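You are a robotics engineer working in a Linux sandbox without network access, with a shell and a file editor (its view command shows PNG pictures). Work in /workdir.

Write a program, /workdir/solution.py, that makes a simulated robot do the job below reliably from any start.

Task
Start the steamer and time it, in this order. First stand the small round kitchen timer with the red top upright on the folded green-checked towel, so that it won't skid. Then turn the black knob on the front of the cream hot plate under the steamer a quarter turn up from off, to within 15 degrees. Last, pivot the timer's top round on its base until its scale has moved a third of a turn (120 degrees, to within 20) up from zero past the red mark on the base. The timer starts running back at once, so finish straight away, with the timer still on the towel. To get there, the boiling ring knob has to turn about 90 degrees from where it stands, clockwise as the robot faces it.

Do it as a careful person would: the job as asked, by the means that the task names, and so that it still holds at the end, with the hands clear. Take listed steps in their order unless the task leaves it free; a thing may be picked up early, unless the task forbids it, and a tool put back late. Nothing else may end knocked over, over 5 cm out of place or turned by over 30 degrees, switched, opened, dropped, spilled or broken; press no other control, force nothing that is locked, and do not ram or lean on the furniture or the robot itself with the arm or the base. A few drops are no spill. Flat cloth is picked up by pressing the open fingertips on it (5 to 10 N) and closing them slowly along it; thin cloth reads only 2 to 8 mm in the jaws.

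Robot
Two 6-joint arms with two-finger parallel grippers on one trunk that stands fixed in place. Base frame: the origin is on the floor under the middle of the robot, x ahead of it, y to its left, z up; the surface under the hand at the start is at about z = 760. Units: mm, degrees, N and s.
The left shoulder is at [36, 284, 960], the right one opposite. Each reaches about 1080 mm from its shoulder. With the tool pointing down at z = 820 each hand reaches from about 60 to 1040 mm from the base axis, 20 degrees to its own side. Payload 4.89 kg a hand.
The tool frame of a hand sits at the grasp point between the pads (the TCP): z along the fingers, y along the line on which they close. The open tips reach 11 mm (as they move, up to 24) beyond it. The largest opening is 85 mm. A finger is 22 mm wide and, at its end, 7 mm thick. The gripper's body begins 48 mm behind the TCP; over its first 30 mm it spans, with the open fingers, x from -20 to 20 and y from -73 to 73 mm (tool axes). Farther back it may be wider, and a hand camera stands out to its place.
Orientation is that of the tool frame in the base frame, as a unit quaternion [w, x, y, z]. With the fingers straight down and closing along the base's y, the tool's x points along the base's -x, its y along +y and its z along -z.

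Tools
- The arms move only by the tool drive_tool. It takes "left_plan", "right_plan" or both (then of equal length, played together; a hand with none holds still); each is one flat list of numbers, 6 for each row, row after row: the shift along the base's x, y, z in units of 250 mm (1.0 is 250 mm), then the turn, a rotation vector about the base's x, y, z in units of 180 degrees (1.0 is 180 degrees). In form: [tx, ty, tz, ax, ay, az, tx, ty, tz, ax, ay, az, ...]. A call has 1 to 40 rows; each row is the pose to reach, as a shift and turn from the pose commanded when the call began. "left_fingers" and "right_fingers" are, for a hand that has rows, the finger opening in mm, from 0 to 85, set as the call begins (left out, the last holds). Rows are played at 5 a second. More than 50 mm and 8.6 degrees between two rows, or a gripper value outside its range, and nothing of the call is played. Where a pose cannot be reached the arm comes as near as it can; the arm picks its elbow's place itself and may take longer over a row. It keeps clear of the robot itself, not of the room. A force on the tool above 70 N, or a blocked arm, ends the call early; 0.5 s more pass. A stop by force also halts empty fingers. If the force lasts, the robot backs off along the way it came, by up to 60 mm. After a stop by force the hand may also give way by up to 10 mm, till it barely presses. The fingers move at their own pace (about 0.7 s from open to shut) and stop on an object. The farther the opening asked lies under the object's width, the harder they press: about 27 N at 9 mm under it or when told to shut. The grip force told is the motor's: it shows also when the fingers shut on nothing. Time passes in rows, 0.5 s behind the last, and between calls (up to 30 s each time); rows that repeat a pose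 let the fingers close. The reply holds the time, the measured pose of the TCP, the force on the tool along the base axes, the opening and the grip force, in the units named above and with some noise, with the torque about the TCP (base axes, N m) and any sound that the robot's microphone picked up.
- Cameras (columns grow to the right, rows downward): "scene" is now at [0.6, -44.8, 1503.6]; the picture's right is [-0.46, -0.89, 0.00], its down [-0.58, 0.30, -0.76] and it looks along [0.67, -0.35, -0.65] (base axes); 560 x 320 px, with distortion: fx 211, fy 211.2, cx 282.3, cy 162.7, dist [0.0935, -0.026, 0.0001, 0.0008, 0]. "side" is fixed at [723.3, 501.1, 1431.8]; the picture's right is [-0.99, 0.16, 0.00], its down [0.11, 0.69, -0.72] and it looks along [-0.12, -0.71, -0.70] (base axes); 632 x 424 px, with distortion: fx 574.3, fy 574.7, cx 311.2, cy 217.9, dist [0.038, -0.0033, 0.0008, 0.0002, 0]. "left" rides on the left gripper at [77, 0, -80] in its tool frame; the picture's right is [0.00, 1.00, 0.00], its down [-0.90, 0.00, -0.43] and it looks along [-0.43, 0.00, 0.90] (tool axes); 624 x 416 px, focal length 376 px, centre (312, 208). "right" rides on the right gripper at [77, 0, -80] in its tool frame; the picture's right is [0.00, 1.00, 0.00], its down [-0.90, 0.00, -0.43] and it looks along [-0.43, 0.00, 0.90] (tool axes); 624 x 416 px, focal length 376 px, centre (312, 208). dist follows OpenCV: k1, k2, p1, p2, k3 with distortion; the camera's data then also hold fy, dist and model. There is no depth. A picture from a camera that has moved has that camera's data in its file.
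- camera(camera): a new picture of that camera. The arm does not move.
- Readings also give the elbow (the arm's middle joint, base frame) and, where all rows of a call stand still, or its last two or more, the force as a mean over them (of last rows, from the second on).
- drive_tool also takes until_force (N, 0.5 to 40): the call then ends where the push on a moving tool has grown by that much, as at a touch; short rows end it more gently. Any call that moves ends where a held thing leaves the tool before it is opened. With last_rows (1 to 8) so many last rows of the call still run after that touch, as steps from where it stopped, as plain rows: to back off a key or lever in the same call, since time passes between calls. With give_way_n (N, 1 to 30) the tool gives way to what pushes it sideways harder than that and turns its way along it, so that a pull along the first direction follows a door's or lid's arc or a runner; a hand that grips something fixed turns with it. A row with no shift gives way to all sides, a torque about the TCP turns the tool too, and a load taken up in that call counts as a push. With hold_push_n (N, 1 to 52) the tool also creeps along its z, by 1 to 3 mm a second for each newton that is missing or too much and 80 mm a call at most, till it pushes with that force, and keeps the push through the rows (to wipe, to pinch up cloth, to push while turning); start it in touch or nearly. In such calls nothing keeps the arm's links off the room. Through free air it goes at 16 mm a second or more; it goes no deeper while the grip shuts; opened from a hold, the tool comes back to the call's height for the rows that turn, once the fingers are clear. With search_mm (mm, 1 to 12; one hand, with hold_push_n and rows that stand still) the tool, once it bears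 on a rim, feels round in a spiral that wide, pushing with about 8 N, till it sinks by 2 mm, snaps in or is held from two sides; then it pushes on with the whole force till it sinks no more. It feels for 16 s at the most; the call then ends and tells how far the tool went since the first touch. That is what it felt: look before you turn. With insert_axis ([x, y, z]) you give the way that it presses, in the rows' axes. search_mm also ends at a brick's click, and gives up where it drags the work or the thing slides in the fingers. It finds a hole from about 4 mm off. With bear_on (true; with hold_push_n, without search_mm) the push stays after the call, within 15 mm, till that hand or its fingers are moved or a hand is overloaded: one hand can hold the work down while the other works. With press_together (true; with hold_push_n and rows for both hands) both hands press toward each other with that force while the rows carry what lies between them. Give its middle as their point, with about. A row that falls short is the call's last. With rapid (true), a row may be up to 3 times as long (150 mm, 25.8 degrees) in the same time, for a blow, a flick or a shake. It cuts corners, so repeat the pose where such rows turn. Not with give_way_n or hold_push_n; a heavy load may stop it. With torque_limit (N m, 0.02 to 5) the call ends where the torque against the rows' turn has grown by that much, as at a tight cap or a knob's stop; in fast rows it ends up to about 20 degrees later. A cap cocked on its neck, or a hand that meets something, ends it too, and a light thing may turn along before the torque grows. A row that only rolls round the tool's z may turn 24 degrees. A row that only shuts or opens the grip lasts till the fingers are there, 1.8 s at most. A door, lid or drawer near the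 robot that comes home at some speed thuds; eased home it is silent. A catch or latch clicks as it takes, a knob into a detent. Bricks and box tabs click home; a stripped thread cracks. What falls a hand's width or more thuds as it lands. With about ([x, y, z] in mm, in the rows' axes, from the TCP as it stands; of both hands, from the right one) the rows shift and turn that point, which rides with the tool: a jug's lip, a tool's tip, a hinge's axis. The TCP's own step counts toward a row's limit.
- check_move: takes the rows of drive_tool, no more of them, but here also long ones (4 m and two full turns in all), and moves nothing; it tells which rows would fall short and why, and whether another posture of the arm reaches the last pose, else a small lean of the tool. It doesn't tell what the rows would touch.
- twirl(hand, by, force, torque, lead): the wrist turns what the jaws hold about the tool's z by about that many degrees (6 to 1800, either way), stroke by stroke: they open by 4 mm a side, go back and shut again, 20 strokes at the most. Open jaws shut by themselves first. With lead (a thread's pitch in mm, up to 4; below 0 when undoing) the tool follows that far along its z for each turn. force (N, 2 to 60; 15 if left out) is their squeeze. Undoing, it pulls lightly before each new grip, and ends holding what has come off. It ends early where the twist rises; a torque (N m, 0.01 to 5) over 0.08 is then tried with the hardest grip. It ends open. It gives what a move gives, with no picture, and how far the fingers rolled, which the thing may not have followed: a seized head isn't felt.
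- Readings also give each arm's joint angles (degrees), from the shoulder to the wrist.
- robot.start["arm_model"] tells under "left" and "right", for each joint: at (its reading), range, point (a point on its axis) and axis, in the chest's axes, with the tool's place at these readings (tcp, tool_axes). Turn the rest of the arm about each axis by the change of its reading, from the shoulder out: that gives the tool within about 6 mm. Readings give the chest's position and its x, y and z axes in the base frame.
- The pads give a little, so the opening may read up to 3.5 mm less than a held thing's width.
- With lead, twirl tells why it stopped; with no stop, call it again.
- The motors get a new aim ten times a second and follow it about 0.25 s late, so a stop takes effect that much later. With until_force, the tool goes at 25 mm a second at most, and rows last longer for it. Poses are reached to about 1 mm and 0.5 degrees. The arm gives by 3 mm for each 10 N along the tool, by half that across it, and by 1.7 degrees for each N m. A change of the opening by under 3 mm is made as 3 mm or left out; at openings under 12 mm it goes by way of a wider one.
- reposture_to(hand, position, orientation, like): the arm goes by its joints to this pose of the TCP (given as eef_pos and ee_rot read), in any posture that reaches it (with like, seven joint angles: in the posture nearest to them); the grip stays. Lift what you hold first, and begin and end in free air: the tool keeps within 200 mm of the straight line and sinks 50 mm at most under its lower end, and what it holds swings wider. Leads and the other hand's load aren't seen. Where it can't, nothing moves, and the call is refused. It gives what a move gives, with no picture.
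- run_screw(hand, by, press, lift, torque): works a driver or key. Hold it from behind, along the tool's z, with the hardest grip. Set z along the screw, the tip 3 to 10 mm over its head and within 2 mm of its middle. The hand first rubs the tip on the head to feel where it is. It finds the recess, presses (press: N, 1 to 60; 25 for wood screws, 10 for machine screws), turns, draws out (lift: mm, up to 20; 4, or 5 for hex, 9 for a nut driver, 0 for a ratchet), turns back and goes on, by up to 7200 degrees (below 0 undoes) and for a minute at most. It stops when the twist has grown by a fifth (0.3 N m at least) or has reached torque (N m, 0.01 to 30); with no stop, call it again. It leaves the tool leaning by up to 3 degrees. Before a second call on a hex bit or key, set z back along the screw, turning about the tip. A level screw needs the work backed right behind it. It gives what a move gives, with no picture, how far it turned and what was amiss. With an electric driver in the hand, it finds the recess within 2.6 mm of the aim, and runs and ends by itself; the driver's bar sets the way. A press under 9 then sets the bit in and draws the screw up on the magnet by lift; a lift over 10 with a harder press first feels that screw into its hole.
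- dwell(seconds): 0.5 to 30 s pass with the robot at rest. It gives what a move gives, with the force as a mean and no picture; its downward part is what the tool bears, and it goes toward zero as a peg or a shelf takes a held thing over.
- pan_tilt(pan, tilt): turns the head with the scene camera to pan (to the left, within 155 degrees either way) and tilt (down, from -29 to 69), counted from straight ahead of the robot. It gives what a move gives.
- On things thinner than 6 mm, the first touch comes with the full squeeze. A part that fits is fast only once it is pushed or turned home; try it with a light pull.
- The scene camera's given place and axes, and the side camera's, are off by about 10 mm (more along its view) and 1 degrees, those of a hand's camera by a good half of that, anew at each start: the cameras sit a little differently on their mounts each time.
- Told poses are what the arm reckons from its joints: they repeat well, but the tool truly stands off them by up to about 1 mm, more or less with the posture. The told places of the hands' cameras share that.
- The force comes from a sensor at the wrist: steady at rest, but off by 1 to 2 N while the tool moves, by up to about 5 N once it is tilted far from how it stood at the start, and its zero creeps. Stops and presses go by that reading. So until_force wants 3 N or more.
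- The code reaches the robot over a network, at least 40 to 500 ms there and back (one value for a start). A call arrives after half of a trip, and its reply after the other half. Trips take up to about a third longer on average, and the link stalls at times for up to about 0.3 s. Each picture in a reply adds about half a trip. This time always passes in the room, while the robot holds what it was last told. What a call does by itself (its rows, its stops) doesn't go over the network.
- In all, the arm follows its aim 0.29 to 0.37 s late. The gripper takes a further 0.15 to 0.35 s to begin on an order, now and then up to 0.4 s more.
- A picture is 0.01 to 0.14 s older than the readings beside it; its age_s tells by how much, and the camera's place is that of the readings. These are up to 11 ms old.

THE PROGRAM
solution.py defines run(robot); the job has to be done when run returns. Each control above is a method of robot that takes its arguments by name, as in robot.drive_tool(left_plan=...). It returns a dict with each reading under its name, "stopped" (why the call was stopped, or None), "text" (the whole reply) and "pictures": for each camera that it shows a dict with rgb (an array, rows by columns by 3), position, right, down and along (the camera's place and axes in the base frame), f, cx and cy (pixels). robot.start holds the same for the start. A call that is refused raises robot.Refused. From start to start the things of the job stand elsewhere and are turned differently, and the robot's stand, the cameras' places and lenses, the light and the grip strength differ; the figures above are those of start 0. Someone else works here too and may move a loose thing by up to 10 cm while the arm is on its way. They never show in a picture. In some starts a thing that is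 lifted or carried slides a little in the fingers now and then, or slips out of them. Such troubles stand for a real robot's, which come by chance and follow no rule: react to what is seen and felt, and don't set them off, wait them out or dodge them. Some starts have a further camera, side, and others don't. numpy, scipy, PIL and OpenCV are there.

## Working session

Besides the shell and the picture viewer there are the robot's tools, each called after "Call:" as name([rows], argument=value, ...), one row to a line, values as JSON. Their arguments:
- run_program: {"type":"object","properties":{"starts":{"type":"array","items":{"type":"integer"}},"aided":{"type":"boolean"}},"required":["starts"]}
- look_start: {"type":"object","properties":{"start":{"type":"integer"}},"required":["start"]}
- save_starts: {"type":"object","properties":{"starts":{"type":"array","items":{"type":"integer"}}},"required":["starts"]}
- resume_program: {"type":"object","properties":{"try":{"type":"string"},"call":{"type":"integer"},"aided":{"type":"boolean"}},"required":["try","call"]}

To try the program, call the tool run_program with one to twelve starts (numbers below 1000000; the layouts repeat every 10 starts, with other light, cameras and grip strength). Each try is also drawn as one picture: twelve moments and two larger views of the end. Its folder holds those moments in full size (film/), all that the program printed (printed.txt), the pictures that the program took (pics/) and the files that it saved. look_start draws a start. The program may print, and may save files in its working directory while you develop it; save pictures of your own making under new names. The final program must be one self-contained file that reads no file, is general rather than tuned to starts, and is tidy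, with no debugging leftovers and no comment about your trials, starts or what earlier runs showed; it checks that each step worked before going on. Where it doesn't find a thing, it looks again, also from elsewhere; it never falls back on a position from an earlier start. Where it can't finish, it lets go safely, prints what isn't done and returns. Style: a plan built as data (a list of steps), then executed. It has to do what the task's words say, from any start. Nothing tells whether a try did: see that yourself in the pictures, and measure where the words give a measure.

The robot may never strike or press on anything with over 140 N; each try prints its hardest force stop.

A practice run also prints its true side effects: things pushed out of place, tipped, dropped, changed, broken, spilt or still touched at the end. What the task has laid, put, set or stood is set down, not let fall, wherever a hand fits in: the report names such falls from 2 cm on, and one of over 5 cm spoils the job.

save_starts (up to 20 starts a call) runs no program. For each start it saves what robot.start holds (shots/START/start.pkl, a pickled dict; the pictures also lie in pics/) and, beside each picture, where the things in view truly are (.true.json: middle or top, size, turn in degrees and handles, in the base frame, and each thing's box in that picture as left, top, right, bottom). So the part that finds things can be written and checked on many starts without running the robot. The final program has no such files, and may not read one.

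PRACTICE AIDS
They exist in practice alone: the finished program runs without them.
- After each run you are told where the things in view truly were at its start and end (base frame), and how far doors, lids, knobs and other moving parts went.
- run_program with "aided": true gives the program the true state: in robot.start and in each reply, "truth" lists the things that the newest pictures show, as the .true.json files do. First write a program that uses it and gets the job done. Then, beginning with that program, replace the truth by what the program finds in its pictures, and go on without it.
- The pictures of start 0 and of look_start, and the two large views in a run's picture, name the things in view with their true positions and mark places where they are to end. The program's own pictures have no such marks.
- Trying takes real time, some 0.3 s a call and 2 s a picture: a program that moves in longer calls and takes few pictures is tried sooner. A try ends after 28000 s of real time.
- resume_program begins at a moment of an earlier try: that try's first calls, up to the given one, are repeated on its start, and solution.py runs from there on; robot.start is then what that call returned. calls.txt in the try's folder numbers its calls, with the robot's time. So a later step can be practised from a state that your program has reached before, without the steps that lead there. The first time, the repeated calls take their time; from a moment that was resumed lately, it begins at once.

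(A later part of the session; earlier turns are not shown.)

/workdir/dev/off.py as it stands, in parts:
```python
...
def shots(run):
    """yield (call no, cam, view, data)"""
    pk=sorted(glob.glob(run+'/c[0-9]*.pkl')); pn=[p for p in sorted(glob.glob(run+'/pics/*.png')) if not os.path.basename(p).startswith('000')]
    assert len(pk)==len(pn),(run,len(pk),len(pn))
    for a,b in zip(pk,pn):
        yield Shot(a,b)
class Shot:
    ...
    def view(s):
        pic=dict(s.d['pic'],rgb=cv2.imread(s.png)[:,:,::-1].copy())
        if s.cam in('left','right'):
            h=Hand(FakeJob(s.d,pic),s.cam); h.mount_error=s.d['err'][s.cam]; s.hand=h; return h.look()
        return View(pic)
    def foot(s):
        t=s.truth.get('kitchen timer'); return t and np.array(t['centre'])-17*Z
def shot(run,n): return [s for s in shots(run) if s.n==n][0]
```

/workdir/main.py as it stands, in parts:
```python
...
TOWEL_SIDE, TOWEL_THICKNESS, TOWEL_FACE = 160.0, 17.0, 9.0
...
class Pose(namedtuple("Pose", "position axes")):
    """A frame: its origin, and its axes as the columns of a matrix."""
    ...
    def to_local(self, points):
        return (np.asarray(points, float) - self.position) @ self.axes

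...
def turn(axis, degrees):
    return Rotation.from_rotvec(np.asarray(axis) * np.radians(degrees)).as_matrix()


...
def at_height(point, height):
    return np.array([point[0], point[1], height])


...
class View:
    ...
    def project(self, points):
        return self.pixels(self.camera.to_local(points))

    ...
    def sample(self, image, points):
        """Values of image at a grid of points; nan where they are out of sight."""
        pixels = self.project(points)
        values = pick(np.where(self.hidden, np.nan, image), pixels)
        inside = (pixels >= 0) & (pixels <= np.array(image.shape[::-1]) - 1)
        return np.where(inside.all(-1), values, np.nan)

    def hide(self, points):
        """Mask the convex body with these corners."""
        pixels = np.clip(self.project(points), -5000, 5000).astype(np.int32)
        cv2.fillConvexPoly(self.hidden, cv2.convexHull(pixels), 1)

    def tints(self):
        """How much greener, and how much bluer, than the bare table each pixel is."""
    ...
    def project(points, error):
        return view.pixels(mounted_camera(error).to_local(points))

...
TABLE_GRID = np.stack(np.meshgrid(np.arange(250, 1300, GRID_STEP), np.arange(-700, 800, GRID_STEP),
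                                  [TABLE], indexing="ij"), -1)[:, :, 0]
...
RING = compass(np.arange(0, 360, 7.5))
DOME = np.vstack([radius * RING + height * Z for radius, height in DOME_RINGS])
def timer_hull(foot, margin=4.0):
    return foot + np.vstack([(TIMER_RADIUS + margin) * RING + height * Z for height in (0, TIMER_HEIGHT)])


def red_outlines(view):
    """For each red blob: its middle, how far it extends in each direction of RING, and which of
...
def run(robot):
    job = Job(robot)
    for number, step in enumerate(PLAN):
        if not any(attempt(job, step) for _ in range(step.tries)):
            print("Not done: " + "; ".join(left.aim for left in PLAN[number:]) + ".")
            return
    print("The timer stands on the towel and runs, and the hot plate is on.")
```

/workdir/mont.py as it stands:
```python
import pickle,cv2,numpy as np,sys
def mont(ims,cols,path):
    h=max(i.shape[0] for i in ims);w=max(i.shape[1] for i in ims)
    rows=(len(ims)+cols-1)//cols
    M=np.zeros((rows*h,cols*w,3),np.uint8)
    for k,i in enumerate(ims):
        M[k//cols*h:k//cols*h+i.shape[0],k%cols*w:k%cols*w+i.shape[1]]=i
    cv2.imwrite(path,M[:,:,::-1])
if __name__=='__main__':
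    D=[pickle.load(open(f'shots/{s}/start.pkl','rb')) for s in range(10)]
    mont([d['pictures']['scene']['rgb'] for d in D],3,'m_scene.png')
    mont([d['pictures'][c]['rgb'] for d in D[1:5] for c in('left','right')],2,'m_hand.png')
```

Call:
run_program(starts=[107,108,109,110,111,112,113,114,115,116,117,118], aided=true)

```text
start 107: the program ran to its end; ended at 166 s after 84 calls; force stops 0; side effects: none; picture: runs/012_start107/film.png
truly, at the start (base frame, mm): kitchen timer middle [799.0, 120.0, 777.0], turned 68.0 degrees; folded tea towel middle [676.0, -74.0, 768.0], turned 54.0 degrees; boiling ring knob middle [870.0, -160.0, 805.0], turned to 0.0 degrees (shut 0.0, open 165.0); dial middle [799.0, 120.0, 808.0], turned to 0.0 degrees (shut 0.0, open 355.0); cheese bowl middle [785.0, 348.0, 794.0], turned -50.0 degrees; teaspoon middle [785.0, 215.0, 767.0], turned 7.0 degrees; dish cloth middle [794.0, -429.0, 774.0], its own corners [[708.0, -464.0, 761.0], [808.0, -326.0, 762.0], [894.0, -397.0, 761.0], [718.0, -528.0, 762.0]], 33% lying open
truly, at the end (base frame, mm): kitchen timer middle [681.0, -76.0, 794.0], turned 30.0 degrees; folded tea towel middle [677.0, -74.0, 768.0], turned 53.0 degrees; boiling ring knob middle [870.0, -160.0, 805.0], turned to 90.0 degrees (shut 0.0, open 165.0); dial middle [681.0, -76.0, 824.0], turned to 125.7 degrees (shut 0.0, open 355.0); dish cloth middle [794.0, -429.0, 774.0], its own corners [[708.0, -464.0, 761.0], [808.0, -326.0, 762.0], [894.0, -397.0, 761.0], [718.0, -528.0, 762.0]], 33% lying open; teaspoon middle [785.0, 215.0, 767.0], turned 7.0 degrees; steamer pot middle [1060.0, -160.0, 961.0], turned -90.0 degrees; lower steamer tray middle [1060.0, -160.0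, 1090.0], turned -90.0 degrees; boiling ring middle [1060.0, -160.0, 809.0], turned -90.0 degrees
truly, parts that move: boiling ring knob turns from 0 (shut) to 165 (open) degrees: 0 at the start, 0 to 90 on the way, 90 at the end; dial turns from 0 (shut) to 355 (open) degrees: 0 at the start, 0 to 129.3 on the way, 125.7 at the end
The timer stands on the towel and runs, and the hot plate is on.

start 108: the program ran to its end; ended at 124 s after 69 calls; force stops 0; side effects: none; picture: runs/012_start108/film.png
truly, at the start (base frame, mm): kitchen timer middle [817.0, -65.0, 777.0], turned -68.0 degrees; folded tea towel middle [645.0, -126.0, 768.0], turned 120.0 degrees; boiling ring knob middle [920.0, -160.0, 805.0], turned to 0.0 degrees (shut 0.0, open 165.0); dial middle [817.0, -65.0, 808.0], turned to 0.0 degrees (shut 0.0, open 355.0); dish cloth middle [844.0, -429.0, 774.0], its own corners [[758.0, -464.0, 761.0], [858.0, -326.0, 762.0], [944.0, -397.0, 761.0], [768.0, -528.0, 762.0]], 33% lying open; teaspoon middle [835.0, 215.0, 767.0], turned 7.0 degrees; cheese bowl middle [835.0, 348.0, 794.0], turned -50.0 degrees
truly, at the end (base frame, mm): kitchen timer middle [645.0, -125.0, 794.0], turned -80.0 degrees; folded tea towel middle [646.0, -126.0, 768.0], turned 120.0 degrees; boiling ring knob middle [920.0, -160.0, 805.0], turned to 90.0 degrees (shut 0.0, open 165.0); dial middle [645.0, -125.0, 824.0], turned to 121.8 degrees (shut 0.0, open 355.0); dish cloth middle [844.0, -429.0, 774.0], its own corners [[758.0, -464.0, 761.0], [858.0, -326.0, 762.0], [944.0, -397.0, 761.0], [768.0, -528.0, 762.0]], 33% lying open; teaspoon middle [835.0, 215.0, 767.0], turned 7.0 degrees
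truly, parts that move: boiling ring knob turns from 0 (shut) to 165 (open) degrees: 0 at the start, 0 to 90 on the way, 90 at the end; dial turns from 0 (shut) to 355 (open) degrees: 0 at the start, 0 to 124.7 on the way, 121.8 at the end
The timer stands on the towel and runs, and the hot plate is on.

start 109: the program ran to its end; ended at 131 s after 73 calls; force stops 0; side effects: none; picture: runs/012_start109/film.png
truly, at the start (base frame, mm): kitchen timer middle [625.0, 199.0, 777.0], turned 129.0 degrees; folded tea towel middle [579.0, -50.0, 768.0], turned 103.0 degrees; boiling ring knob middle [870.0, -160.0, 805.0], turned to 0.0 degrees (shut 0.0, open 165.0); dial middle [625.0, 199.0, 808.0], turned to 0.0 degrees (shut 0.0, open 355.0); cheese bowl middle [785.0, 348.0, 794.0], turned -50.0 degrees; teaspoon middle [785.0, 215.0, 767.0], turned 7.0 degrees; dish cloth middle [794.0, -429.0, 774.0], its own corners [[708.0, -464.0, 761.0], [808.0, -326.0, 762.0], [894.0, -397.0, 761.0], [718.0, -528.0, 762.0]], 33% lying open; fully topped muffin tin middle [952.0, 448.0, 776.0], turned 127.0 degrees; part-topped muffin tin middle [840.0, 598.0, 776.0], turned 127.0 degrees
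truly, at the end (base frame, mm): kitchen timer middle [581.0, -48.0, 794.0], turned 104.0 degrees; folded tea towel middle [579.0, -50.0, 768.0], turned 103.0 degrees; boiling ring knob middle [870.0, -160.0, 805.0], turned to 89.3 degrees (shut 0.0, open 165.0); dial middle [580.0, -48.0, 824.0], turned to 123.7 degrees (shut 0.0, open 355.0); dish cloth middle [794.0, -429.0, 774.0], its own corners [[708.0, -464.0, 761.0], [808.0, -326.0, 762.0], [894.0, -397.0, 761.0], [718.0, -528.0, 762.0]], 33% lying open; teaspoon middle [785.0, 215.0, 767.0], turned 7.0 degrees
truly, parts that move: boiling ring knob turns from 0 (shut) to 165 (open) degrees: 0 at the start, 0 to 89.3 on the way, 89.3 at the end; dial turns from 0 (shut) to 355 (open) degrees: 0 at the start, 0 to 126.7 on the way, 123.7 at the end
The timer stands on the towel and runs, and the hot plate is on.

start 110: the program ran to its end; ended at 176 s after 103 calls; force stops 0; side effects: none; picture: runs/012_start110/film.png
truly, at the start (base frame, mm): kitchen timer middle [665.0, 81.0, 777.0], turned 26.0 degrees; folded tea towel middle [607.0, -107.0, 768.0], turned -96.0 degrees; boiling ring knob middle [870.0, -160.0, 805.0], turned to 0.0 degrees (shut 0.0, open 165.0); dial middle [665.0, 81.0, 808.0], turned to 0.0 degrees (shut 0.0, open 355.0); cheese bowl middle [785.0, 348.0, 794.0], turned -50.0 degrees; teaspoon middle [785.0, 215.0, 767.0], turned 7.0 degrees; dish cloth middle [794.0, -429.0, 774.0], its own corners [[708.0, -463.0, 761.0], [808.0, -326.0, 762.0], [894.0, -396.0, 761.0], [719.0, -528.0, 762.0]], 33% lying open; fully topped muffin tin middle [952.0, 448.0, 776.0], turned 127.0 degrees; part-topped muffin tin middle [840.0, 598.0, 776.0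], turned 127.0 degrees
truly, at the end (base frame, mm): kitchen timer middle [605.0, -122.0, 794.0], turned 8.0 degrees; folded tea towel middle [602.0, -122.0, 768.0], turned -97.0 degrees; boiling ring knob middle [870.0, -160.0, 805.0], turned to 90.0 degrees (shut 0.0, open 165.0); dial middle [605.0, -122.0, 824.0], turned to 125.8 degrees (shut 0.0, open 355.0); dish cloth middle [794.0, -429.0, 774.0], its own corners [[708.0, -463.0, 761.0], [808.0, -326.0, 762.0], [894.0, -396.0, 761.0], [719.0, -528.0, 762.0]], 33% lying open; teaspoon middle [785.0, 215.0, 767.0], turned 7.0 degrees
truly, parts that move: boiling ring knob turns from 0 (shut) to 165 (open) degrees: 0 at the start, 0 to 90 on the way, 90 at the end; dial turns from 0 (shut) to 355 (open) degrees: 0 at the start, 0 to 128.7 on the way, 125.8 at the end
Trying to stand the timer upright on the towel: the timer slipped out of the fingers.
The timer stands on the towel and runs, and the hot plate is on.

start 111: the program ran to its end; ended at 139 s after 75 calls; force stops 0; side effects: none; picture: runs/012_start111/film.png
truly, at the start (base frame, mm): kitchen timer middle [793.0, 84.0, 777.0], turned 118.0 degrees; folded tea towel middle [619.0, -186.0, 768.0], turned -156.0 degrees; boiling ring knob middle [920.0, -160.0, 805.0], turned to 0.0 degrees (shut 0.0, open 165.0); dial middle [793.0, 84.0, 808.0], turned to 0.0 degrees (shut 0.0, open 355.0); cheese bowl middle [835.0, 348.0, 794.0], turned -50.0 degrees; teaspoon middle [835.0, 215.0, 767.0], turned 7.0 degrees; fully topped muffin tin middle [1002.0, 448.0, 776.0], turned 127.0 degrees; part-topped muffin tin middle [890.0, 598.0, 776.0], turned 127.0 degrees; dish cloth middle [844.0, -429.0, 774.0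], its own corners [[758.0, -463.0, 761.0], [858.0, -326.0, 762.0], [944.0, -396.0, 761.0], [769.0, -528.0, 762.0]], 33% lying open
truly, at the end (base frame, mm): kitchen timer middle [619.0, -184.0, 794.0], turned 96.0 degrees; folded tea towel middle [619.0, -186.0, 768.0], turned -156.0 degrees; boiling ring knob middle [920.0, -160.0, 805.0], turned to 90.4 degrees (shut 0.0, open 165.0); dial middle [619.0, -184.0, 824.0], turned to 123.9 degrees (shut 0.0, open 355.0); dish cloth middle [844.0, -429.0, 774.0], its own corners [[758.0, -463.0, 761.0], [858.0, -326.0, 762.0], [944.0, -396.0, 761.0], [769.0, -528.0, 762.0]], 33% lying open
truly, parts that move: boiling ring knob turns from 0 (shut) to 165 (open) degrees: 0 at the start, 0 to 90.4 on the way, 90.4 at the end; dial turns from 0 (shut) to 355 (open) degrees: 0 at the start, 0 to 126.7 on the way, 123.9 at the end
The timer stands on the towel and runs, and the hot plate is on.

start 112: the program ran to its end; ended at 123 s after 69 calls; force stops 0; side effects: none; picture: runs/012_start112/film.png
truly, at the start (base frame, mm): kitchen timer middle [606.0, 111.0, 777.0], turned -83.0 degrees; folded tea towel middle [563.0, -151.0, 768.0], turned 124.0 degrees; boiling ring knob middle [870.0, -160.0, 805.0], turned to 0.0 degrees (shut 0.0, open 165.0); dial middle [606.0, 111.0, 808.0], turned to 0.0 degrees (shut 0.0, open 355.0); dish cloth middle [794.0, -429.0, 774.0], its own corners [[708.0, -464.0, 761.0], [808.0, -326.0, 762.0], [894.0, -397.0, 761.0], [718.0, -528.0, 762.0]], 33% lying open; cheese bowl middle [785.0, 348.0, 794.0], turned -50.0 degrees; teaspoon middle [785.0, 215.0, 767.0], turned 7.0 degrees; lower steamer tray middle [1060.0, -160.0, 1090.0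], turned -90.0 degrees
truly, at the end (base frame, mm): kitchen timer middle [562.0, -149.0, 794.0], turned -104.0 degrees; folded tea towel middle [563.0, -151.0, 768.0], turned 124.0 degrees; boiling ring knob middle [870.0, -160.0, 805.0], turned to 90.6 degrees (shut 0.0, open 165.0); dial middle [562.0, -149.0, 824.0], turned to 123.8 degrees (shut 0.0, open 355.0); dish cloth middle [794.0, -429.0, 774.0], its own corners [[708.0, -464.0, 761.0], [808.0, -326.0, 762.0], [894.0, -397.0, 761.0], [718.0, -528.0, 762.0]], 33% lying open
truly, parts that move: boiling ring knob turns from 0 (shut) to 165 (open) degrees: 0 at the start, 0 to 90.6 on the way, 90.6 at the end; dial turns from 0 (shut) to 355 (open) degrees: 0 at the start, 0 to 126.7 on the way, 123.8 at the end
The timer stands on the towel and runs, and the hot plate is on.

start 113: the program ran to its end; ended at 117 s after 69 calls; force stops 0; side effects: none; picture: runs/012_start113/film.png
truly, at the start (base frame, mm): kitchen timer middle [709.0, 191.0, 777.0], turned -81.0 degrees; folded tea towel middle [617.0, 33.0, 768.0], turned 121.0 degrees; boiling ring knob middle [920.0, -160.0, 805.0], turned to 0.0 degrees (shut 0.0, open 165.0); dial middle [709.0, 191.0, 808.0], turned to 0.0 degrees (shut 0.0, open 355.0); cheese bowl middle [835.0, 348.0, 794.0], turned -50.0 degrees; teaspoon middle [835.0, 215.0, 767.0], turned 7.0 degrees
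truly, at the end (base frame, mm): kitchen timer middle [614.0, 35.0, 794.0], turned -98.0 degrees; folded tea towel middle [617.0, 33.0, 768.0], turned 121.0 degrees; boiling ring knob middle [920.0, -160.0, 805.0], turned to 89.3 degrees (shut 0.0, open 165.0); dial middle [614.0, 35.0, 824.0], turned to 122.5 degrees (shut 0.0, open 355.0); teaspoon middle [835.0, 215.0, 767.0], turned 7.0 degrees; dish cloth middle [844.0, -429.0, 774.0], its own corners [[758.0, -464.0, 761.0], [858.0, -326.0, 762.0], [944.0, -397.0, 761.0], [768.0, -528.0, 762.0]], 33% lying open; cheese bowl middle [835.0, 348.0, 794.0], turned -50.0 degrees
truly, parts that move: boiling ring knob turns from 0 (shut) to 165 (open) degrees: 0 at the start, 0 to 89.3 on the way, 89.3 at the end; dial turns from 0 (shut) to 355 (open) degrees: 0 at the start, 0 to 126.1 on the way, 122.5 at the end
The timer stands on the towel and runs, and the hot plate is on.

start 114: the program ran to its end; ended at 459 s after 235 calls; force stops 0; side effects: none; picture: runs/012_start114/film.png
truly, at the start (base frame, mm): kitchen timer middle [614.0, 247.0, 777.0], turned -103.0 degrees; folded tea towel middle [598.0, -47.0, 768.0], turned -1.0 degrees; boiling ring knob middle [920.0, -160.0, 805.0], turned to 0.0 degrees (shut 0.0, open 165.0); dial middle [614.0, 247.0, 808.0], turned to 0.0 degrees (shut 0.0, open 355.0); cheese bowl middle [835.0, 348.0, 794.0], turned -50.0 degrees; teaspoon middle [835.0, 215.0, 767.0], turned 7.0 degrees; fully topped muffin tin middle [1002.0, 448.0, 776.0], turned 127.0 degrees; part-topped muffin tin middle [890.0, 598.0, 776.0], turned 127.0 degrees
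truly, at the end (base frame, mm): kitchen timer middle [596.0, -48.0, 794.0], turned -130.0 degrees; folded tea towel middle [598.0, -47.0, 768.0], turned -1.0 degrees; boiling ring knob middle [920.0, -160.0, 805.0], turned to 0.0 degrees (shut 0.0, open 165.0); dial middle [596.0, -48.0, 824.0], turned to 0.0 degrees (shut 0.0, open 355.0); dish cloth middle [844.0, -429.0, 774.0], its own corners [[758.0, -463.0, 761.0], [858.0, -326.0, 762.0], [944.0, -396.0, 761.0], [769.0, -528.0, 762.0]], 33% lying open; lower steamer tray middle [1110.0, -160.0, 1090.0], turned -90.0 degrees; steamer pot middle [1110.0, -160.0, 961.0], turned -90.0 degrees; boiling ring middle [1110.0, -160.0, 809.0], turned -90.0 degrees; steamer lid middle [1110.0, -160.0, 1224.0], turned -90.0 degrees
truly, parts that move: boiling ring knob turns from 0 (shut) to 165 (open) degrees: 0 at the start, 0 to 0 on the way, 0 at the end; dial turns from 0 (shut) to 355 (open) degrees: 0 at the start, 0 to 0.2 on the way, 0 at the end; anthurium leaf turns from -25 (shut) to 35 (open) degrees: 0.1 at the start, 0.1 to 0.1 on the way, 0.1 at the end; anthurium leaf turns from -25 (shut) to 35 (open) degrees: 0.1 at the start, 0.1 to 0.1 on the way, 0.1 at the end; anthurium flower turns from -25 (shut) to 35 (open) degrees: 0 at the start, 0 to 0 on the way, 0 at the end; anthurium's soil slides from 0 (shut) to 1 (open) mm: -0 at the start, -0 to -0 on the way, -0 at the end; anthurium leaf turns from -25 (shut) to 35 (open) degrees: 0 at the start, 0 to 0 on the way, 0 at the end; anthurium leaf turns from -25 (shut) to 35 (open) degrees: 0 at the start, 0 to 0 on the way, 0 at the end
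Trying to stand the timer upright on the towel: the timer slipped out of the fingers.
Trying to stand the timer upright on the towel: the towel is no longer where it was.
Trying to stand the timer upright on the towel: the towel is nowhere to be seen.
Trying to stand the timer upright on the towel: the towel is nowhere to be seen.
Trying to stand the timer upright on the towel: the towel is nowhere to be seen.
Trying to stand the timer upright on the towel: the towel is nowhere to be seen.
Trying to stand the timer upright on the towel: the towel is nowhere to be seen.
Not done: stand the timer upright on the towel; turn the knob a quarter turn up from off; wind the timer a third of a turn.

start 115: the program ran to its end; ended at 122 s after 73 calls; force stops 0; side effects: none; picture: runs/012_start115/film.png
truly, at the start (base frame, mm): kitchen timer middle [979.0, 148.0, 777.0], turned 180.0 degrees; folded tea towel middle [668.0, 60.0, 768.0], turned 69.0 degrees; boiling ring knob middle [970.0, -160.0, 805.0], turned to 0.0 degrees (shut 0.0, open 165.0); dial middle [979.0, 148.0, 808.0], turned to 0.0 degrees (shut 0.0, open 355.0); cheese bowl middle [885.0, 348.0, 794.0], turned -50.0 degrees; teaspoon middle [885.0, 215.0, 767.0], turned 7.0 degrees
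truly, at the end (base frame, mm): kitchen timer middle [668.0, 56.0, 794.0], turned 168.0 degrees; folded tea towel middle [668.0, 60.0, 768.0], turned 69.0 degrees; boiling ring knob middle [970.0, -160.0, 805.0], turned to 90.5 degrees (shut 0.0, open 165.0); dial middle [668.0, 56.0, 824.0], turned to 124.1 degrees (shut 0.0, open 355.0); teaspoon middle [885.0, 215.0, 767.0], turned 7.0 degrees; cheese bowl middle [885.0, 348.0, 794.0], turned -50.0 degrees; dish cloth middle [894.0, -429.0, 774.0], its own corners [[808.0, -463.0, 761.0], [908.0, -326.0, 762.0], [994.0, -396.0, 761.0], [819.0, -528.0, 762.0]], 33% lying open
truly, parts that move: boiling ring knob turns from 0 (shut) to 165 (open) degrees: 0 at the start, 0 to 90.5 on the way, 90.5 at the end; dial turns from 0 (shut) to 355 (open) degrees: 0 at the start, 0 to 126.8 on the way, 124.1 at the end
The timer stands on the towel and runs, and the hot plate is on.

start 116: the program ran to its end; ended at 28 s after 17 calls; force stops 0; side effects: none; picture: runs/012_start116/film.png
truly, at the start (base frame, mm): kitchen timer middle [701.0, 159.0, 777.0], turned 45.0 degrees; folded tea towel middle [651.0, -56.0, 768.0], turned 13.0 degrees; boiling ring knob middle [970.0, -160.0, 805.0], turned to 0.0 degrees (shut 0.0, open 165.0); dial middle [701.0, 159.0, 808.0], turned to 0.0 degrees (shut 0.0, open 355.0); cheese bowl middle [885.0, 348.0, 794.0], turned -50.0 degrees; teaspoon middle [885.0, 215.0, 767.0], turned 7.0 degrees; dish cloth middle [894.0, -430.0, 774.0], its own corners [[808.0, -464.0, 761.0], [908.0, -326.0, 762.0], [994.0, -397.0, 761.0], [818.0, -528.0, 762.0]], 33% lying open
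truly, at the end (base frame, mm): kitchen timer middle [701.0, 159.0, 777.0], turned 45.0 degrees; folded tea towel middle [651.0, -56.0, 768.0], turned 13.0 degrees; boiling ring knob middle [970.0, -160.0, 805.0], turned to 0.0 degrees (shut 0.0, open 165.0); dial middle [701.0, 159.0, 808.0], turned to 0.0 degrees (shut 0.0, open 355.0)
truly, parts that move: boiling ring knob turns from 0 (shut) to 165 (open) degrees: 0 at the start, 0 to 0 on the way, 0 at the end; dial turns from 0 (shut) to 355 (open) degrees: 0 at the start, 0 to 0 on the way, 0 at the end
Trying to find the hot plate: the left camera does not show the fingers clearly.
Trying to find the hot plate: the left camera does not show the fingers clearly.
Not done: find the hot plate; stand the timer upright on the towel; turn the knob a quarter turn up from off; wind the timer a third of a turn.

start 117: the program ran to its end; ended at 134 s after 75 calls; force stops 0; side effects: none; picture: runs/012_start117/film.png
truly, at the start (base frame, mm): kitchen timer middle [799.0, 120.0, 777.0], turned 68.0 degrees; folded tea towel middle [676.0, -74.0, 768.0], turned 54.0 degrees; boiling ring knob middle [870.0, -160.0, 805.0], turned to 0.0 degrees (shut 0.0, open 165.0); dial middle [799.0, 120.0, 808.0], turned to 0.0 degrees (shut 0.0, open 355.0); dish cloth middle [794.0, -429.0, 774.0], its own corners [[708.0, -464.0, 761.0], [808.0, -326.0, 762.0], [894.0, -397.0, 761.0], [718.0, -528.0, 762.0]], 33% lying open; lower steamer tray middle [1060.0, -160.0, 1090.0], turned -90.0 degrees; steamer pot middle [1060.0, -160.0, 961.0], turned -90.0 degrees; teaspoon middle [785.0, 215.0, 767.0], turned 7.0 degrees; cheese bowl middle [785.0, 348.0, 794.0], turned -50.0 degrees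; steamer lid middle [1060.0, -160.0, 1224.0], turned -90.0 degrees
truly, at the end (base frame, mm): kitchen timer middle [676.0, -72.0, 794.0], turned 52.0 degrees; folded tea towel middle [676.0, -74.0, 768.0], turned 54.0 degrees; boiling ring knob middle [870.0, -160.0, 805.0], turned to 89.2 degrees (shut 0.0, open 165.0); dial middle [676.0, -72.0, 824.0], turned to 120.4 degrees (shut 0.0, open 355.0); dish cloth middle [794.0, -429.0, 774.0], its own corners [[708.0, -464.0, 761.0], [808.0, -326.0, 762.0], [894.0, -397.0, 761.0], [718.0, -528.0, 762.0]], 33% lying open; teaspoon middle [785.0, 215.0, 767.0], turned 7.0 degrees; steamer pot middle [1060.0, -160.0, 961.0], turned -90.0 degrees; lower steamer tray middle [1060.0, -160.0, 1090.0], turned -90.0 degrees; boiling ring middle [1060.0, -160.0, 809.0], turned -90.0 degrees
truly, parts that move: boiling ring knob turns from 0 (shut) to 165 (open) degrees: 0 at the start, 0 to 89.2 on the way, 89.2 at the end; dial turns from 0 (shut) to 355 (open) degrees: 0 at the start, 0 to 123.4 on the way, 120.4 at the end
The timer stands on the towel and runs, and the hot plate is on.

start 118: the program ran to its end; ended at 182 s after 95 calls; force stops 0; side effects: none; picture: runs/012_start118/film.png
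truly, at the start (base frame, mm): kitchen timer middle [817.0, -65.0, 777.0], turned -68.0 degrees; folded tea towel middle [645.0, -126.0, 768.0], turned 120.0 degrees; boiling ring knob middle [920.0, -160.0, 805.0], turned to 0.0 degrees (shut 0.0, open 165.0); dial middle [817.0, -65.0, 808.0], turned to 0.0 degrees (shut 0.0, open 355.0); dish cloth middle [844.0, -429.0, 774.0], its own corners [[758.0, -463.0, 761.0], [858.0, -326.0, 762.0], [944.0, -396.0, 761.0], [769.0, -528.0, 762.0]], 33% lying open; teaspoon middle [835.0, 215.0, 767.0], turned 7.0 degrees; cheese bowl middle [835.0, 348.0, 794.0], turned -50.0 degrees
truly, at the end (base frame, mm): kitchen timer middle [645.0, -128.0, 794.0], turned -78.0 degrees; folded tea towel middle [645.0, -126.0, 768.0], turned 120.0 degrees; boiling ring knob middle [920.0, -160.0, 805.0], turned to 90.7 degrees (shut 0.0, open 165.0); dial middle [645.0, -128.0, 824.0], turned to 123.1 degrees (shut 0.0, open 355.0); dish cloth middle [844.0, -429.0, 774.0], its own corners [[758.0, -463.0, 761.0], [858.0, -326.0, 762.0], [944.0, -396.0, 761.0], [769.0, -528.0, 762.0]], 33% lying open
truly, parts that move: boiling ring knob turns from 0 (shut) to 165 (open) degrees: 0 at the start, 0 to 90.7 on the way, 90.7 at the end; dial turns from 0 (shut) to 355 (open) degrees: 0 at the start, 0 to 126.6 on the way, 123.1 at the end
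Trying to stand the timer upright on the towel: the timer slipped out of the fingers.
The timer stands on the towel and runs, and the hot plate is on.
```

```bash
cd /workdir && cat runs/012_start116/trace.txt | cut -c1-200; for s in 114 110 118; do echo == $s; sed -n 4,42p runs/012_start$s/trace.txt | grep -v best_grip| cut -c1-130 | awk '/find_plate/{exit} {print}'; done
cat > t.py <<'EOF'
from dev.off import *
from mont import mont
ims=[]
for s in list(shots('runs/012_start116'))[:3]:
    v=s.view(); im=np.clip(v.rgb*1.5,0,255).astype(np.uint8).copy(); ims.append(im)
for s in list(shots('runs/012_start114')):
    if 24<s.n<62 and s.cam!='scene' and len(ims)<12: v=s.view(); im=np.clip(v.rgb*1.2,0,255).astype(np.uint8).copy(); cv2.putText(im,str(s.n),(5,20),0,.7,(255,0,0),2); ims.append(im)
mont([cv2.resize(i,None,fx=.7,fy=.7,interpolation=cv2.INTER_AREA) for i in ims],3,'m.png')
EOF
python3 t.py
```

```text
[3 5s] fit_camera_mount left (array([-2.9, -1.7, 14.7, -0. ,  0. , -0. ]), 0.82)
[5 8s] fit_camera_mount left (array([-2.9, -1.6, 14.7, -0. , -0. , -0. ]), 0.82)
[7 11s] fit_camera_mount left (array([-2.9, -1.6, 14.7,  0. , -0. , -0. ]), 0.82)
[9 15s] fit_camera_mount left (array([-2.9, -1.6, 14.7,  0. , -0. , -0. ]), 0.82)
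[11 18s] fit_camera_mount left (array([-2.9, -1.7, 14.7, -0. ,  0. , -0. ]), 0.82)
[13 22s] fit_camera_mount left (array([-2.9, -1.6, 14.7, -0. , -0. , -0. ]), 0.82)
[15 25s] fit_camera_mount left (array([-2.9, -1.6, 14.7, -0. , -0. , -0. ]), 0.82)
[17 28s] fit_camera_mount left (array([-2.9, -1.6, 14.7, -0. , -0. , -0. ]), 0.82)
== 114
[11 20s] find_towel scene [594. -24. 760.] err [-4. 23.  0.]
[13 24s] find_towel left [602. -48. 760.] err [ 4. -1.  0.]
[16 30s] find_timer scene [608.  275.5 764. ] err [-6.  28.5  4. ] tilt 0
[18 33s] find_timer left [613.9 246.9 760.1] err [-0.1 -0.1  0.1] tilt 0
[21 37s] find_timer left [613.5 247.1 760.8] err [-0.5  0.1  0.8] tilt 0
[23 42s] find_timer left [612.8 247.1 761. ] err [-1.2  0.1  1. ] tilt 0
[24 45s] fingers ('left', (0,), 61.3, 25.1, [0.2, 0.4, 0.3], [613.7, 247.4, 799.5])
[26 47s] find_timer left None tilt 0
[27 50s] fingers ('left', (85.0,), 85.3, 0.1, [0.4, -0.3, 0.2], [613.6, 248.1, 834.1])
[31 56s] find_towel left [594. -48. 760.] err [-4. -1.  0.]
[33 60s] find_timer left [613.9 247.9 760.2] err [-0.1 -0.1  0.2] tilt 0
[36 64s] find_timer left [613.2 248.  760.9] err [-0.8  0.   0.9] tilt 0
[38 69s] find_timer left [612.4 248.  760.9] err [-1.6 -0.   0.9] tilt 0
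[39 71s] fingers ('left', (0,), 61.3, 24.4, [0.4, 0.1, 0.5], [613.9, 248.0, 799.2])
[41 73s] find_timer left [612.5 248.  793.7] err [-0.5 -0.   0.7] tilt 0
[43 77s] find_timer left [602.3  89.9 794.7] err [-0.7 -0.1  0.7] tilt 0
[45 80s] find_timer left [594.1 -47.4 795.7] err [-1.9  0.6  1.7] tilt 0
[45 80s] find_towel left None
[46 80s] find_towel scene None
[47 84s] STOP stopped in row 1 (left hand): the force on the tool changed by as much as was asked; the commanded pose now lies on 
[48 86s] fingers ('left', (85.0,), 85.3, 0.1, [0.3, -0.4, 0.3], [595.8, -48.1, 816.1])
[52 91s] find_towel left None
[55 97s] find_towel scene None
[57 99s] find_towel scene None
[59 101s] find_towel scene None
[61 105s] find_towel left None
[63 108s] find_towel left None
[65 113s] find_towel left None
== 110
[11 19s] find_towel scene [598. -80. 760.] err [-9. 27.  0.]
[13 24s] find_towel left [ 606. -108.  760.] err [-1. -1.  0.]
[16 30s] find_timer scene [655.6 101.4 762.1] err [-9.4 20.4  2.1] tilt 0
[18 34s] find_timer left [663.5  81.4 760.5] err [-1.5  0.4  0.5] tilt 0
[21 37s] find_timer left [663.6  81.5 759.9] err [-1.4  0.5 -0.1] tilt 0
[23 42s] find_timer left [663.5  82.1 760.1] err [-1.5  1.1  0.1] tilt 0
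[24 45s] fingers ('left', (0,), 61.2, 23.2, [-0.2, -0.1, 1.0], [664.1, 81.1, 797.5])
[26 46s] find_timer left [663.   81.  795.6] err [-2.   1.  -0.4] tilt 0
[28 50s] find_timer left None tilt 0
[29 52s] fingers ('left', (85.0,), 85.1, 0.1, [0.5, -0.2, 0.4], [635.9, -13.7, 833.3])
[33 57s] find_towel left [ 602. -120.  760.] err [-1.  0.  0.]
[35 59s] find_timer left [633.4 -13.7 761.8] err [-1.6  0.3  1.8] tilt 0
[38 63s] find_timer left [633.6 -13.4 760.4] err [-1.4  0.6  0.4] tilt 0
[40 68s] find_timer left [633.7 -12.8 760.4] err [-1.3  1.2  0.4] tilt 0
[41 70s] fingers ('left', (0,), 61.2, 23.5, [0.2, -0.7, 0.6], [633.5, -13.2, 798.6])
[43 72s] find_timer left [633.  -14.  794.3] err [-1.   1.   0.3] tilt 0
[45 75s] find_timer left [ 602.  -119.5  795.5] err [-1.   1.5  0.5] tilt 0
[45 75s] find_towel left [ 602. -124.  760.] err [ 0. -3.  0.]
[46 78s] STOP stopped in row 1 (left hand): the force on the tool changed by as much as was asked; the commanded pose now lies on 
[47 79s] fingers ('left', (85.0,), 85.1, 0.1, [0.0, -0.5, 0.4], [602.3, -119.8, 815.2])
[50 83s] find_timer left [ 601.6 -120.8  779.4] err [-1.4  0.2  2.4] tilt 0
[50 83s] find_towel left [ 602. -120.  760.] err [0. 1. 0.]
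== 118
[11 20s] find_towel scene [ 654. -148.  760.] err [  9. -22.   0.]
[13 26s] find_towel left [ 642. -120.  760.] err [-3.  6.  0.]
[16 32s] find_timer scene [824.8 -84.6 763.4] err [  7.8 -19.6   3.4] tilt 0
[18 38s] find_timer left [815.6 -64.6 759.5] err [-1.4  0.4 -0.5] tilt 0
[21 44s] find_timer left [815.4 -64.7 759.7] err [-1.6  0.3 -0.3] tilt 0
[23 49s] find_timer left [815.4 -64.7 759.9] err [-1.6  0.3 -0.1] tilt 0
[24 52s] fingers ('left', (0,), 61.2, 24.3, [0.9, 0.4, 3.9], [815.9, -64.7, 798.8])
[26 53s] find_timer left None tilt 0
[27 56s] STOP stopped in row 2 (left hand): the force on the tool changed by as much as was asked; the commanded pose now lies on 
[28 58s] fingers ('left', (85.0,), 85.3, 0.1, [0.6, -0.2, 1.1], [816.4, -65.0, 799.1])
[32 64s] find_towel left [ 646. -128.  760.] err [ 1. -2.  0.]
[34 66s] find_timer left [816.2 -65.4 759.3] err [-0.8 -0.4 -0.7] tilt 0
[37 71s] find_timer left [815.8 -65.2 759.8] err [-1.2 -0.2 -0.2] tilt 0
[39 76s] find_timer left [815.8 -65.1 759.7] err [-1.2 -0.1 -0.3] tilt 0
[40 79s] fingers ('left', (0,), 61.2, 23.8, [0.0, 0.4, 0.4], [815.9, -65.2, 798.3])
[42 80s] find_timer left [815.2 -65.6 795. ] err [-1.8  0.4  0. ] tilt 0
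[44 84s] find_timer left [730.3 -96.3 789. ] err [-2.7  0.7  0. ] tilt 0
[46 86s] find_timer left [732.3 -97.3 793.5] err [-0.7 -0.3 -1.5] tilt 0
[48 90s] find_timer left [ 644.4 -127.5  795.9] err [-1.6  0.5 -0.1] tilt 0
[48 90s] find_towel left [ 646. -128.  760.] err [ 1. -2.  0.]
[49 93s] STOP stopped in row 1 (left hand): the force on the tool changed by as much as was asked; the commanded pose now lies on 
[50 95s] fingers ('left', (85.0,), 85.3, 0.0, [0.4, -0.6, 1.0], [645.0, -127.1, 820.9])
[53 99s] find_timer left [ 644.8 -127.5  778.3] err [-1.2  0.5  1.3] tilt 0
[53 99s] find_towel left [ 646. -128.  760.] err [ 1. -2.  0.]
```

View /workdir/m.png

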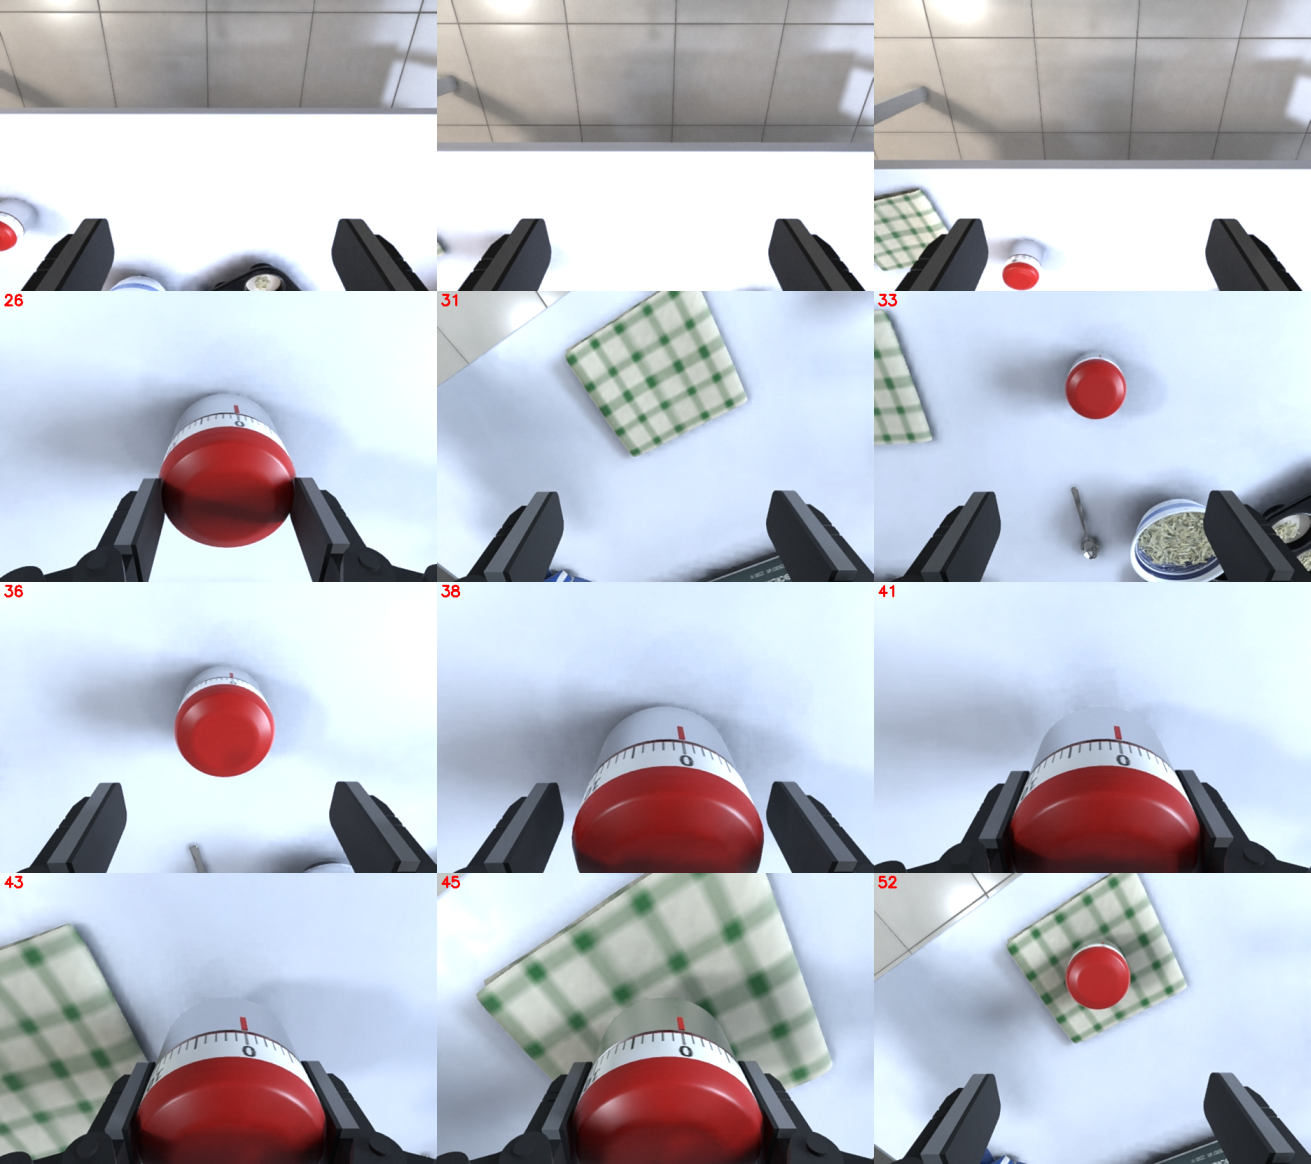

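```bash
cd /workdir && cat > t.py <<'EOF'
from dev.off import *
from multiprocessing import Pool
def f(run):
    out=[]
    for s in shots(run):
        t=s.truth.get('folded tea towel')
        if not t or s.n>60: continue
        v=s.view(); sq=Pose(at_height(t['centre'],760),turn(Z,t['yaw']))
        v.hide(timer_hull(s.foot())) if s.foot() is not None and v.camera.to_local(s.foot())[2]>60 else 0
        green, blue = (v.sample(tint, TABLE_GRID + TOWEL_FACE * Z) for tint in v.tints())
        d=np.abs(sq.to_local(TABLE_GRID)).max(-1); m=25 if s.cam=='scene' else 8
        ins=(d<80-m)&np.isfinite(green); outs=(d>80+m)&(d<110+m)&np.isfinite(green)
        if ins.sum()<.3*(d<80-m).sum(): continue
        out.append((s.cam[0],np.percentile(green[ins],(10,50,95))*100,np.percentile(blue[ins],50)*100,np.percentile(green[outs],(50,90))*100))
    for c in 'sl':
        o=[x for x in out if x[0]==c]
        if o: print(run[-6:],c,len(o),'g min',np.min([x[1] for x in o],0),'max',np.max([x[1] for x in o],0),'blue',np.array([min(x[2] for x in o),max(x[2] for x in o)]),'out',np.max([x[3] for x in o],0),flush=True)
Pool(8).map(f,sorted(glob.glob('runs/01[12]_*')))
EOF
nproc; python3 t.py | sort
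```

```text
2
art107 l 8 g min [ 5.2  8.8 34.4] max [ 5.9  9.7 38.1] blue [-24.1 -14.5] out [0.7 1. ]
art107 s 2 g min [ 6.8  8.9 14. ] max [ 7.1  8.9 14. ] blue [-14.8 -14.7] out [0.1 0.6]
art108 l 7 g min [ 4.9  8.1 30.3] max [ 5.3  9.1 34.7] blue [-19.7 -16.7] out [0.3 1.2]
art108 s 2 g min [ 6.3  8.8 15.7] max [ 6.3  9.  16. ] blue [-17.3 -17.3] out [0.1 1.1]
art109 l 8 g min [ 5.1  8.5 30.7] max [ 5.7  9.3 35.9] blue [-20.8 -18.5] out [0.4 0.7]
art109 s 2 g min [ 6.7  9.5 17.3] max [ 6.8  9.5 17.3] blue [-15. -15.] out [0.1 0.4]
art110 l 10 g min [ 4.8  8.3 30.1] max [ 5.1  9.1 34.3] blue [-19.9 -17.7] out [0.4 1.1]
art110 s 2 g min [ 6.2  8.2 12.8] max [ 6.3  8.3 12.9] blue [-11.4 -11.4] out [-0.   0.5]
art111 l 5 g min [ 5.2  8.7 31. ] max [ 5.5  9.4 36.2] blue [-16.9 -14.4] out [0.4 0.9]
art111 s 2 g min [ 6.7  9.1 15.4] max [ 6.7  9.2 15.4] blue [-16.9 -16.6] out [0.7 1.2]
art112 l 7 g min [ 4.9  8.5 29.1] max [ 5.4  9.1 33.9] blue [-19.7 -17.1] out [0.4 0.9]
art112 s 2 g min [ 6.1  9.2 18.5] max [ 6.3  9.2 18.7] blue [-16.2 -16.1] out [0.4 1. ]
art113 l 9 g min [ 5.1  8.  29.2] max [ 5.2  9.1 34.3] blue [-18.9 -17.6] out [0.2 0.7]
art113 s 2 g min [ 6.   8.3 13.4] max [ 6.2  8.3 13.6] blue [-12.6 -12.6] out [-0.2  0.2]
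art114 l 4 g min [ 4.7  8.1 33.5] max [ 5.   8.4 35.6] blue [-18.2 -15.7] out [0.3 0.7]
art114 s 6 g min [ 1.1  7.7 15. ] max [ 5.5  8.3 15.9] blue [-12.7 -10.6] out [-0.2  0.4]
art115 l 6 g min [ 5.1  8.7 33.4] max [ 5.3  9.1 35.2] blue [-18.5 -11.9] out [0.3 0.9]
art115 s 2 g min [ 6.4  8.8 15.2] max [ 6.5  8.8 15.4] blue [-14.2 -14.2] out [0.1 0.7]
art116 l 4 g min [ 5.6  8.5 24.3] max [ 5.6  8.7 27. ] blue [-15.8 -13.6] out [0.7 1.1]
art117 l 8 g min [ 5.1  8.7 31.9] max [ 5.7  9.3 35.2] blue [-19.5 -17.6] out [0.6 1.1]
art117 s 2 g min [ 6.5  8.6 13.7] max [ 6.7  8.7 13.8] blue [-7.6 -7.5] out [0.1 0.5]
art118 l 6 g min [ 4.9  8.1 30.6] max [ 5.1  9.  34.4] blue [-18.5 -16.4] out [0.2 0.8]
art118 s 2 g min [ 6.4  8.4 12.8] max [ 6.4  8.5 12.8] blue [-11.6 -11.6] out [-0.   0.4]
start0 l 9 g min [ 5.3  8.6 30.6] max [ 5.8  9.4 34.8] blue [-22. -17.] out [0.6 1.1]
start0 s 2 g min [ 7.2  9.4 14.4] max [ 7.3  9.5 15.1] blue [-15.9 -15.8] out [0.3 1.1]
start1 l 6 g min [ 4.8  8.2 31.9] max [ 5.3  9.1 35.6] blue [-18.8 -17.5] out [0.4 1.2]
start1 s 2 g min [ 4.9  7.6 11.5] max [ 5.   7.8 11.7] blue [-14.2 -13.9] out [-0.6  0. ]
start2 l 8 g min [ 4.9  8.4 29.5] max [ 5.3  9.  32.9] blue [-19.3 -16.9] out [0.5 1.3]
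start2 s 2 g min [ 6.6  8.7 13.4] max [ 6.6  8.7 13.4] blue [-12.4 -12.3] out [-0.1  0.3]
start3 l 9 g min [ 5.1  8.3 30.6] max [ 5.6  9.2 35.3] blue [-21.1 -15.2] out [0.4 0.9]
start3 s 2 g min [ 6.7  8.5 12.7] max [ 6.8  8.5 12.8] blue [-14.2 -14.2] out [0.2 0.7]
start4 l 7 g min [ 4.8  7.8 30.6] max [ 5.6  9.3 33.7] blue [-19.8 -17.8] out [0.5 1.2]
start4 s 2 g min [ 6.5  9.2 16.7] max [ 6.6  9.3 17. ] blue [-13.8 -13.8] out [0.5 1. ]
start6 l 8 g min [ 4.7  8.2 32. ] max [ 5.1  9.2 36.9] blue [-20.7 -14.4] out [0.5 1.2]
start6 s 2 g min [ 6.1  8.3 14.3] max [ 6.3  8.4 14.3] blue [-10.2  -9.8] out [-0.1  0.5]
```

```bash
cd /workdir && cat > t.py <<'EOF'
from dev.off import *
from mont import mont
ims=[]
for run,n in (('runs/012_start118',26),('runs/012_start110',28)):
    s=shot(run,n); v=s.view(); im=np.clip(v.rgb*1.3,0,255).astype(np.uint8).copy()
    red, green, blue = (v.rgb + 8).transpose(2, 0, 1)
    mask = (red > 1.6 * np.maximum(green, blue)).astype(np.uint8)
    im[v.hidden>0]=im[v.hidden>0]//2+np.array([0,60,0],np.uint8)
    cv2.drawContours(im,cv2.findContours(mask, cv2.RETR_EXTERNAL, cv2.CHAIN_APPROX_NONE)[0],-1,(0,255,0),1)
    ims.append(im); print(s.foot(),s.truth['kitchen timer'],s.state['left_width'],s.state['left_gripper_force'])
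    for middle,extents,clear in red_outlines(v):
        print(n,middle,((v.project(s.foot() + DOME) @ RING[:, :2].T).max(0) - extents)[clear], np.nonzero(clear)[0])
mont(ims,2,'m.png')
EOF
python3 t.py; grep -A14 -e "--- 25 " runs/012_start114/log.txt | cut -c1-300;  grep -A14 -e "--- 27 " runs/012_start110/log.txt | cut -c1-300
```

```text
[817. -65. 794.] {'name': 'kitchen timer', 'centre': [817.0, -65.0, 811.0], 'size': [62.0, 62.0, 34.0], 'yaw': -68.0, 'tilt': 0, 'foot_top_z': [793.0, 828.0]} 61.2 24.1
26 [315.2 411.9] [130.3 128.8 126.1 121.8 116.7 111.4 105.9 101.1  98.7  98.2 100.1 103.5 107.4 110.6 113.2 115.2 115.7 115.  112.7 109.1] [28 29 30 31 32 33 34 35 36 37 38 39 40 41 42 43 44 45 46 47]
26 [180.8 393. ] [] []
26 [313.  355.8] [-8.4 -8.3 -7.3 -6.8 -6.1 -5.4] [34 35 36 37 38 39]
[635. -14. 760.] {'name': 'kitchen timer', 'centre': [635.0, -14.0, 777.0], 'size': [62.0, 62.0, 34.0], 'yaw': 20.0, 'tilt': 0, 'foot_top_z': [760.0, 795.0]} 55.9 22.8
28 [306.  293.9] [ 1.3  1.4  1.6  1.9  2.3  2.3  2.3  2.5  2.6  2.7  3.3  0.9  0.2 -0.3 -0.7 -0.9 -1.5 -1.8 -2.1 -2.4 -2.7 -2.8 -3.3 -3.4 -3.5 -3.6 -3.7 -3.3 -3.4 -3.3 -2.8 -2.2] [ 8  9 10 11 12 13 14 15 16 17 18 26 27 28 29 30 31 32 33 34 35 36 37 38 39 40 41 42 43 44 45 46]
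--- 25 drive_tool {'left_plan': array([ 0. ,  0. , 33.5,  0. ,  0. ,  0. ])}
t: 47.3
left_eef_pos: [613.6, 248.1, 834.1]
left_ee_rot: [0.0, 0.038, 0.999, 0.001]
left_wrist_force: [0.2, 0.4, 2.8]
left_torque: [0.01, 0.06, -0.01]
left_width: 56.7
left_gripper_force: 23.7
left_joint angles: [4.0, 25.0, 0.0, 108.4, 133.4, 90.1, -0.3]
left_elbow: [238.1, 400.9, 1345.0]
right_eef_pos: [599.9, -499.9, 1050.2]
right_ee_rot: [0.001, 0.82, -0.001, 0.573]
right_wrist_force: [2.0, 0.6, 0.9]
right_torque: [-0.07, 0.24, -0.03]
right_width: 85.3
--- 27 drive_tool {'left_plan': array([-28.5, -94.5,  -0.3,   0.1,  -0. ,  -7.7])}
t: 49.8
left_eef_pos: [635.7, -13.5, 834.3]
left_ee_rot: [0.001, 0.227, 0.974, 0.0]
left_wrist_force: [-0.5, 1.2, 2.8]
left_torque: [0.15, -0.04, -0.01]
left_width: 55.9
left_gripper_force: 22.8
left_joint angles: [26.3, 40.4, 0.0, 81.6, 122.1, 90.1, 0.1]
left_elbow: [303.9, 291.9, 1284.1]
right_eef_pos: [599.8, -499.7, 1050.5]
right_ee_rot: [0.0, 0.818, -0.001, 0.576]
right_wrist_force: [-2.4, 0.3, 0.3]
right_torque: [-0.1, -0.05, -0.06]
right_width: 85.1
```

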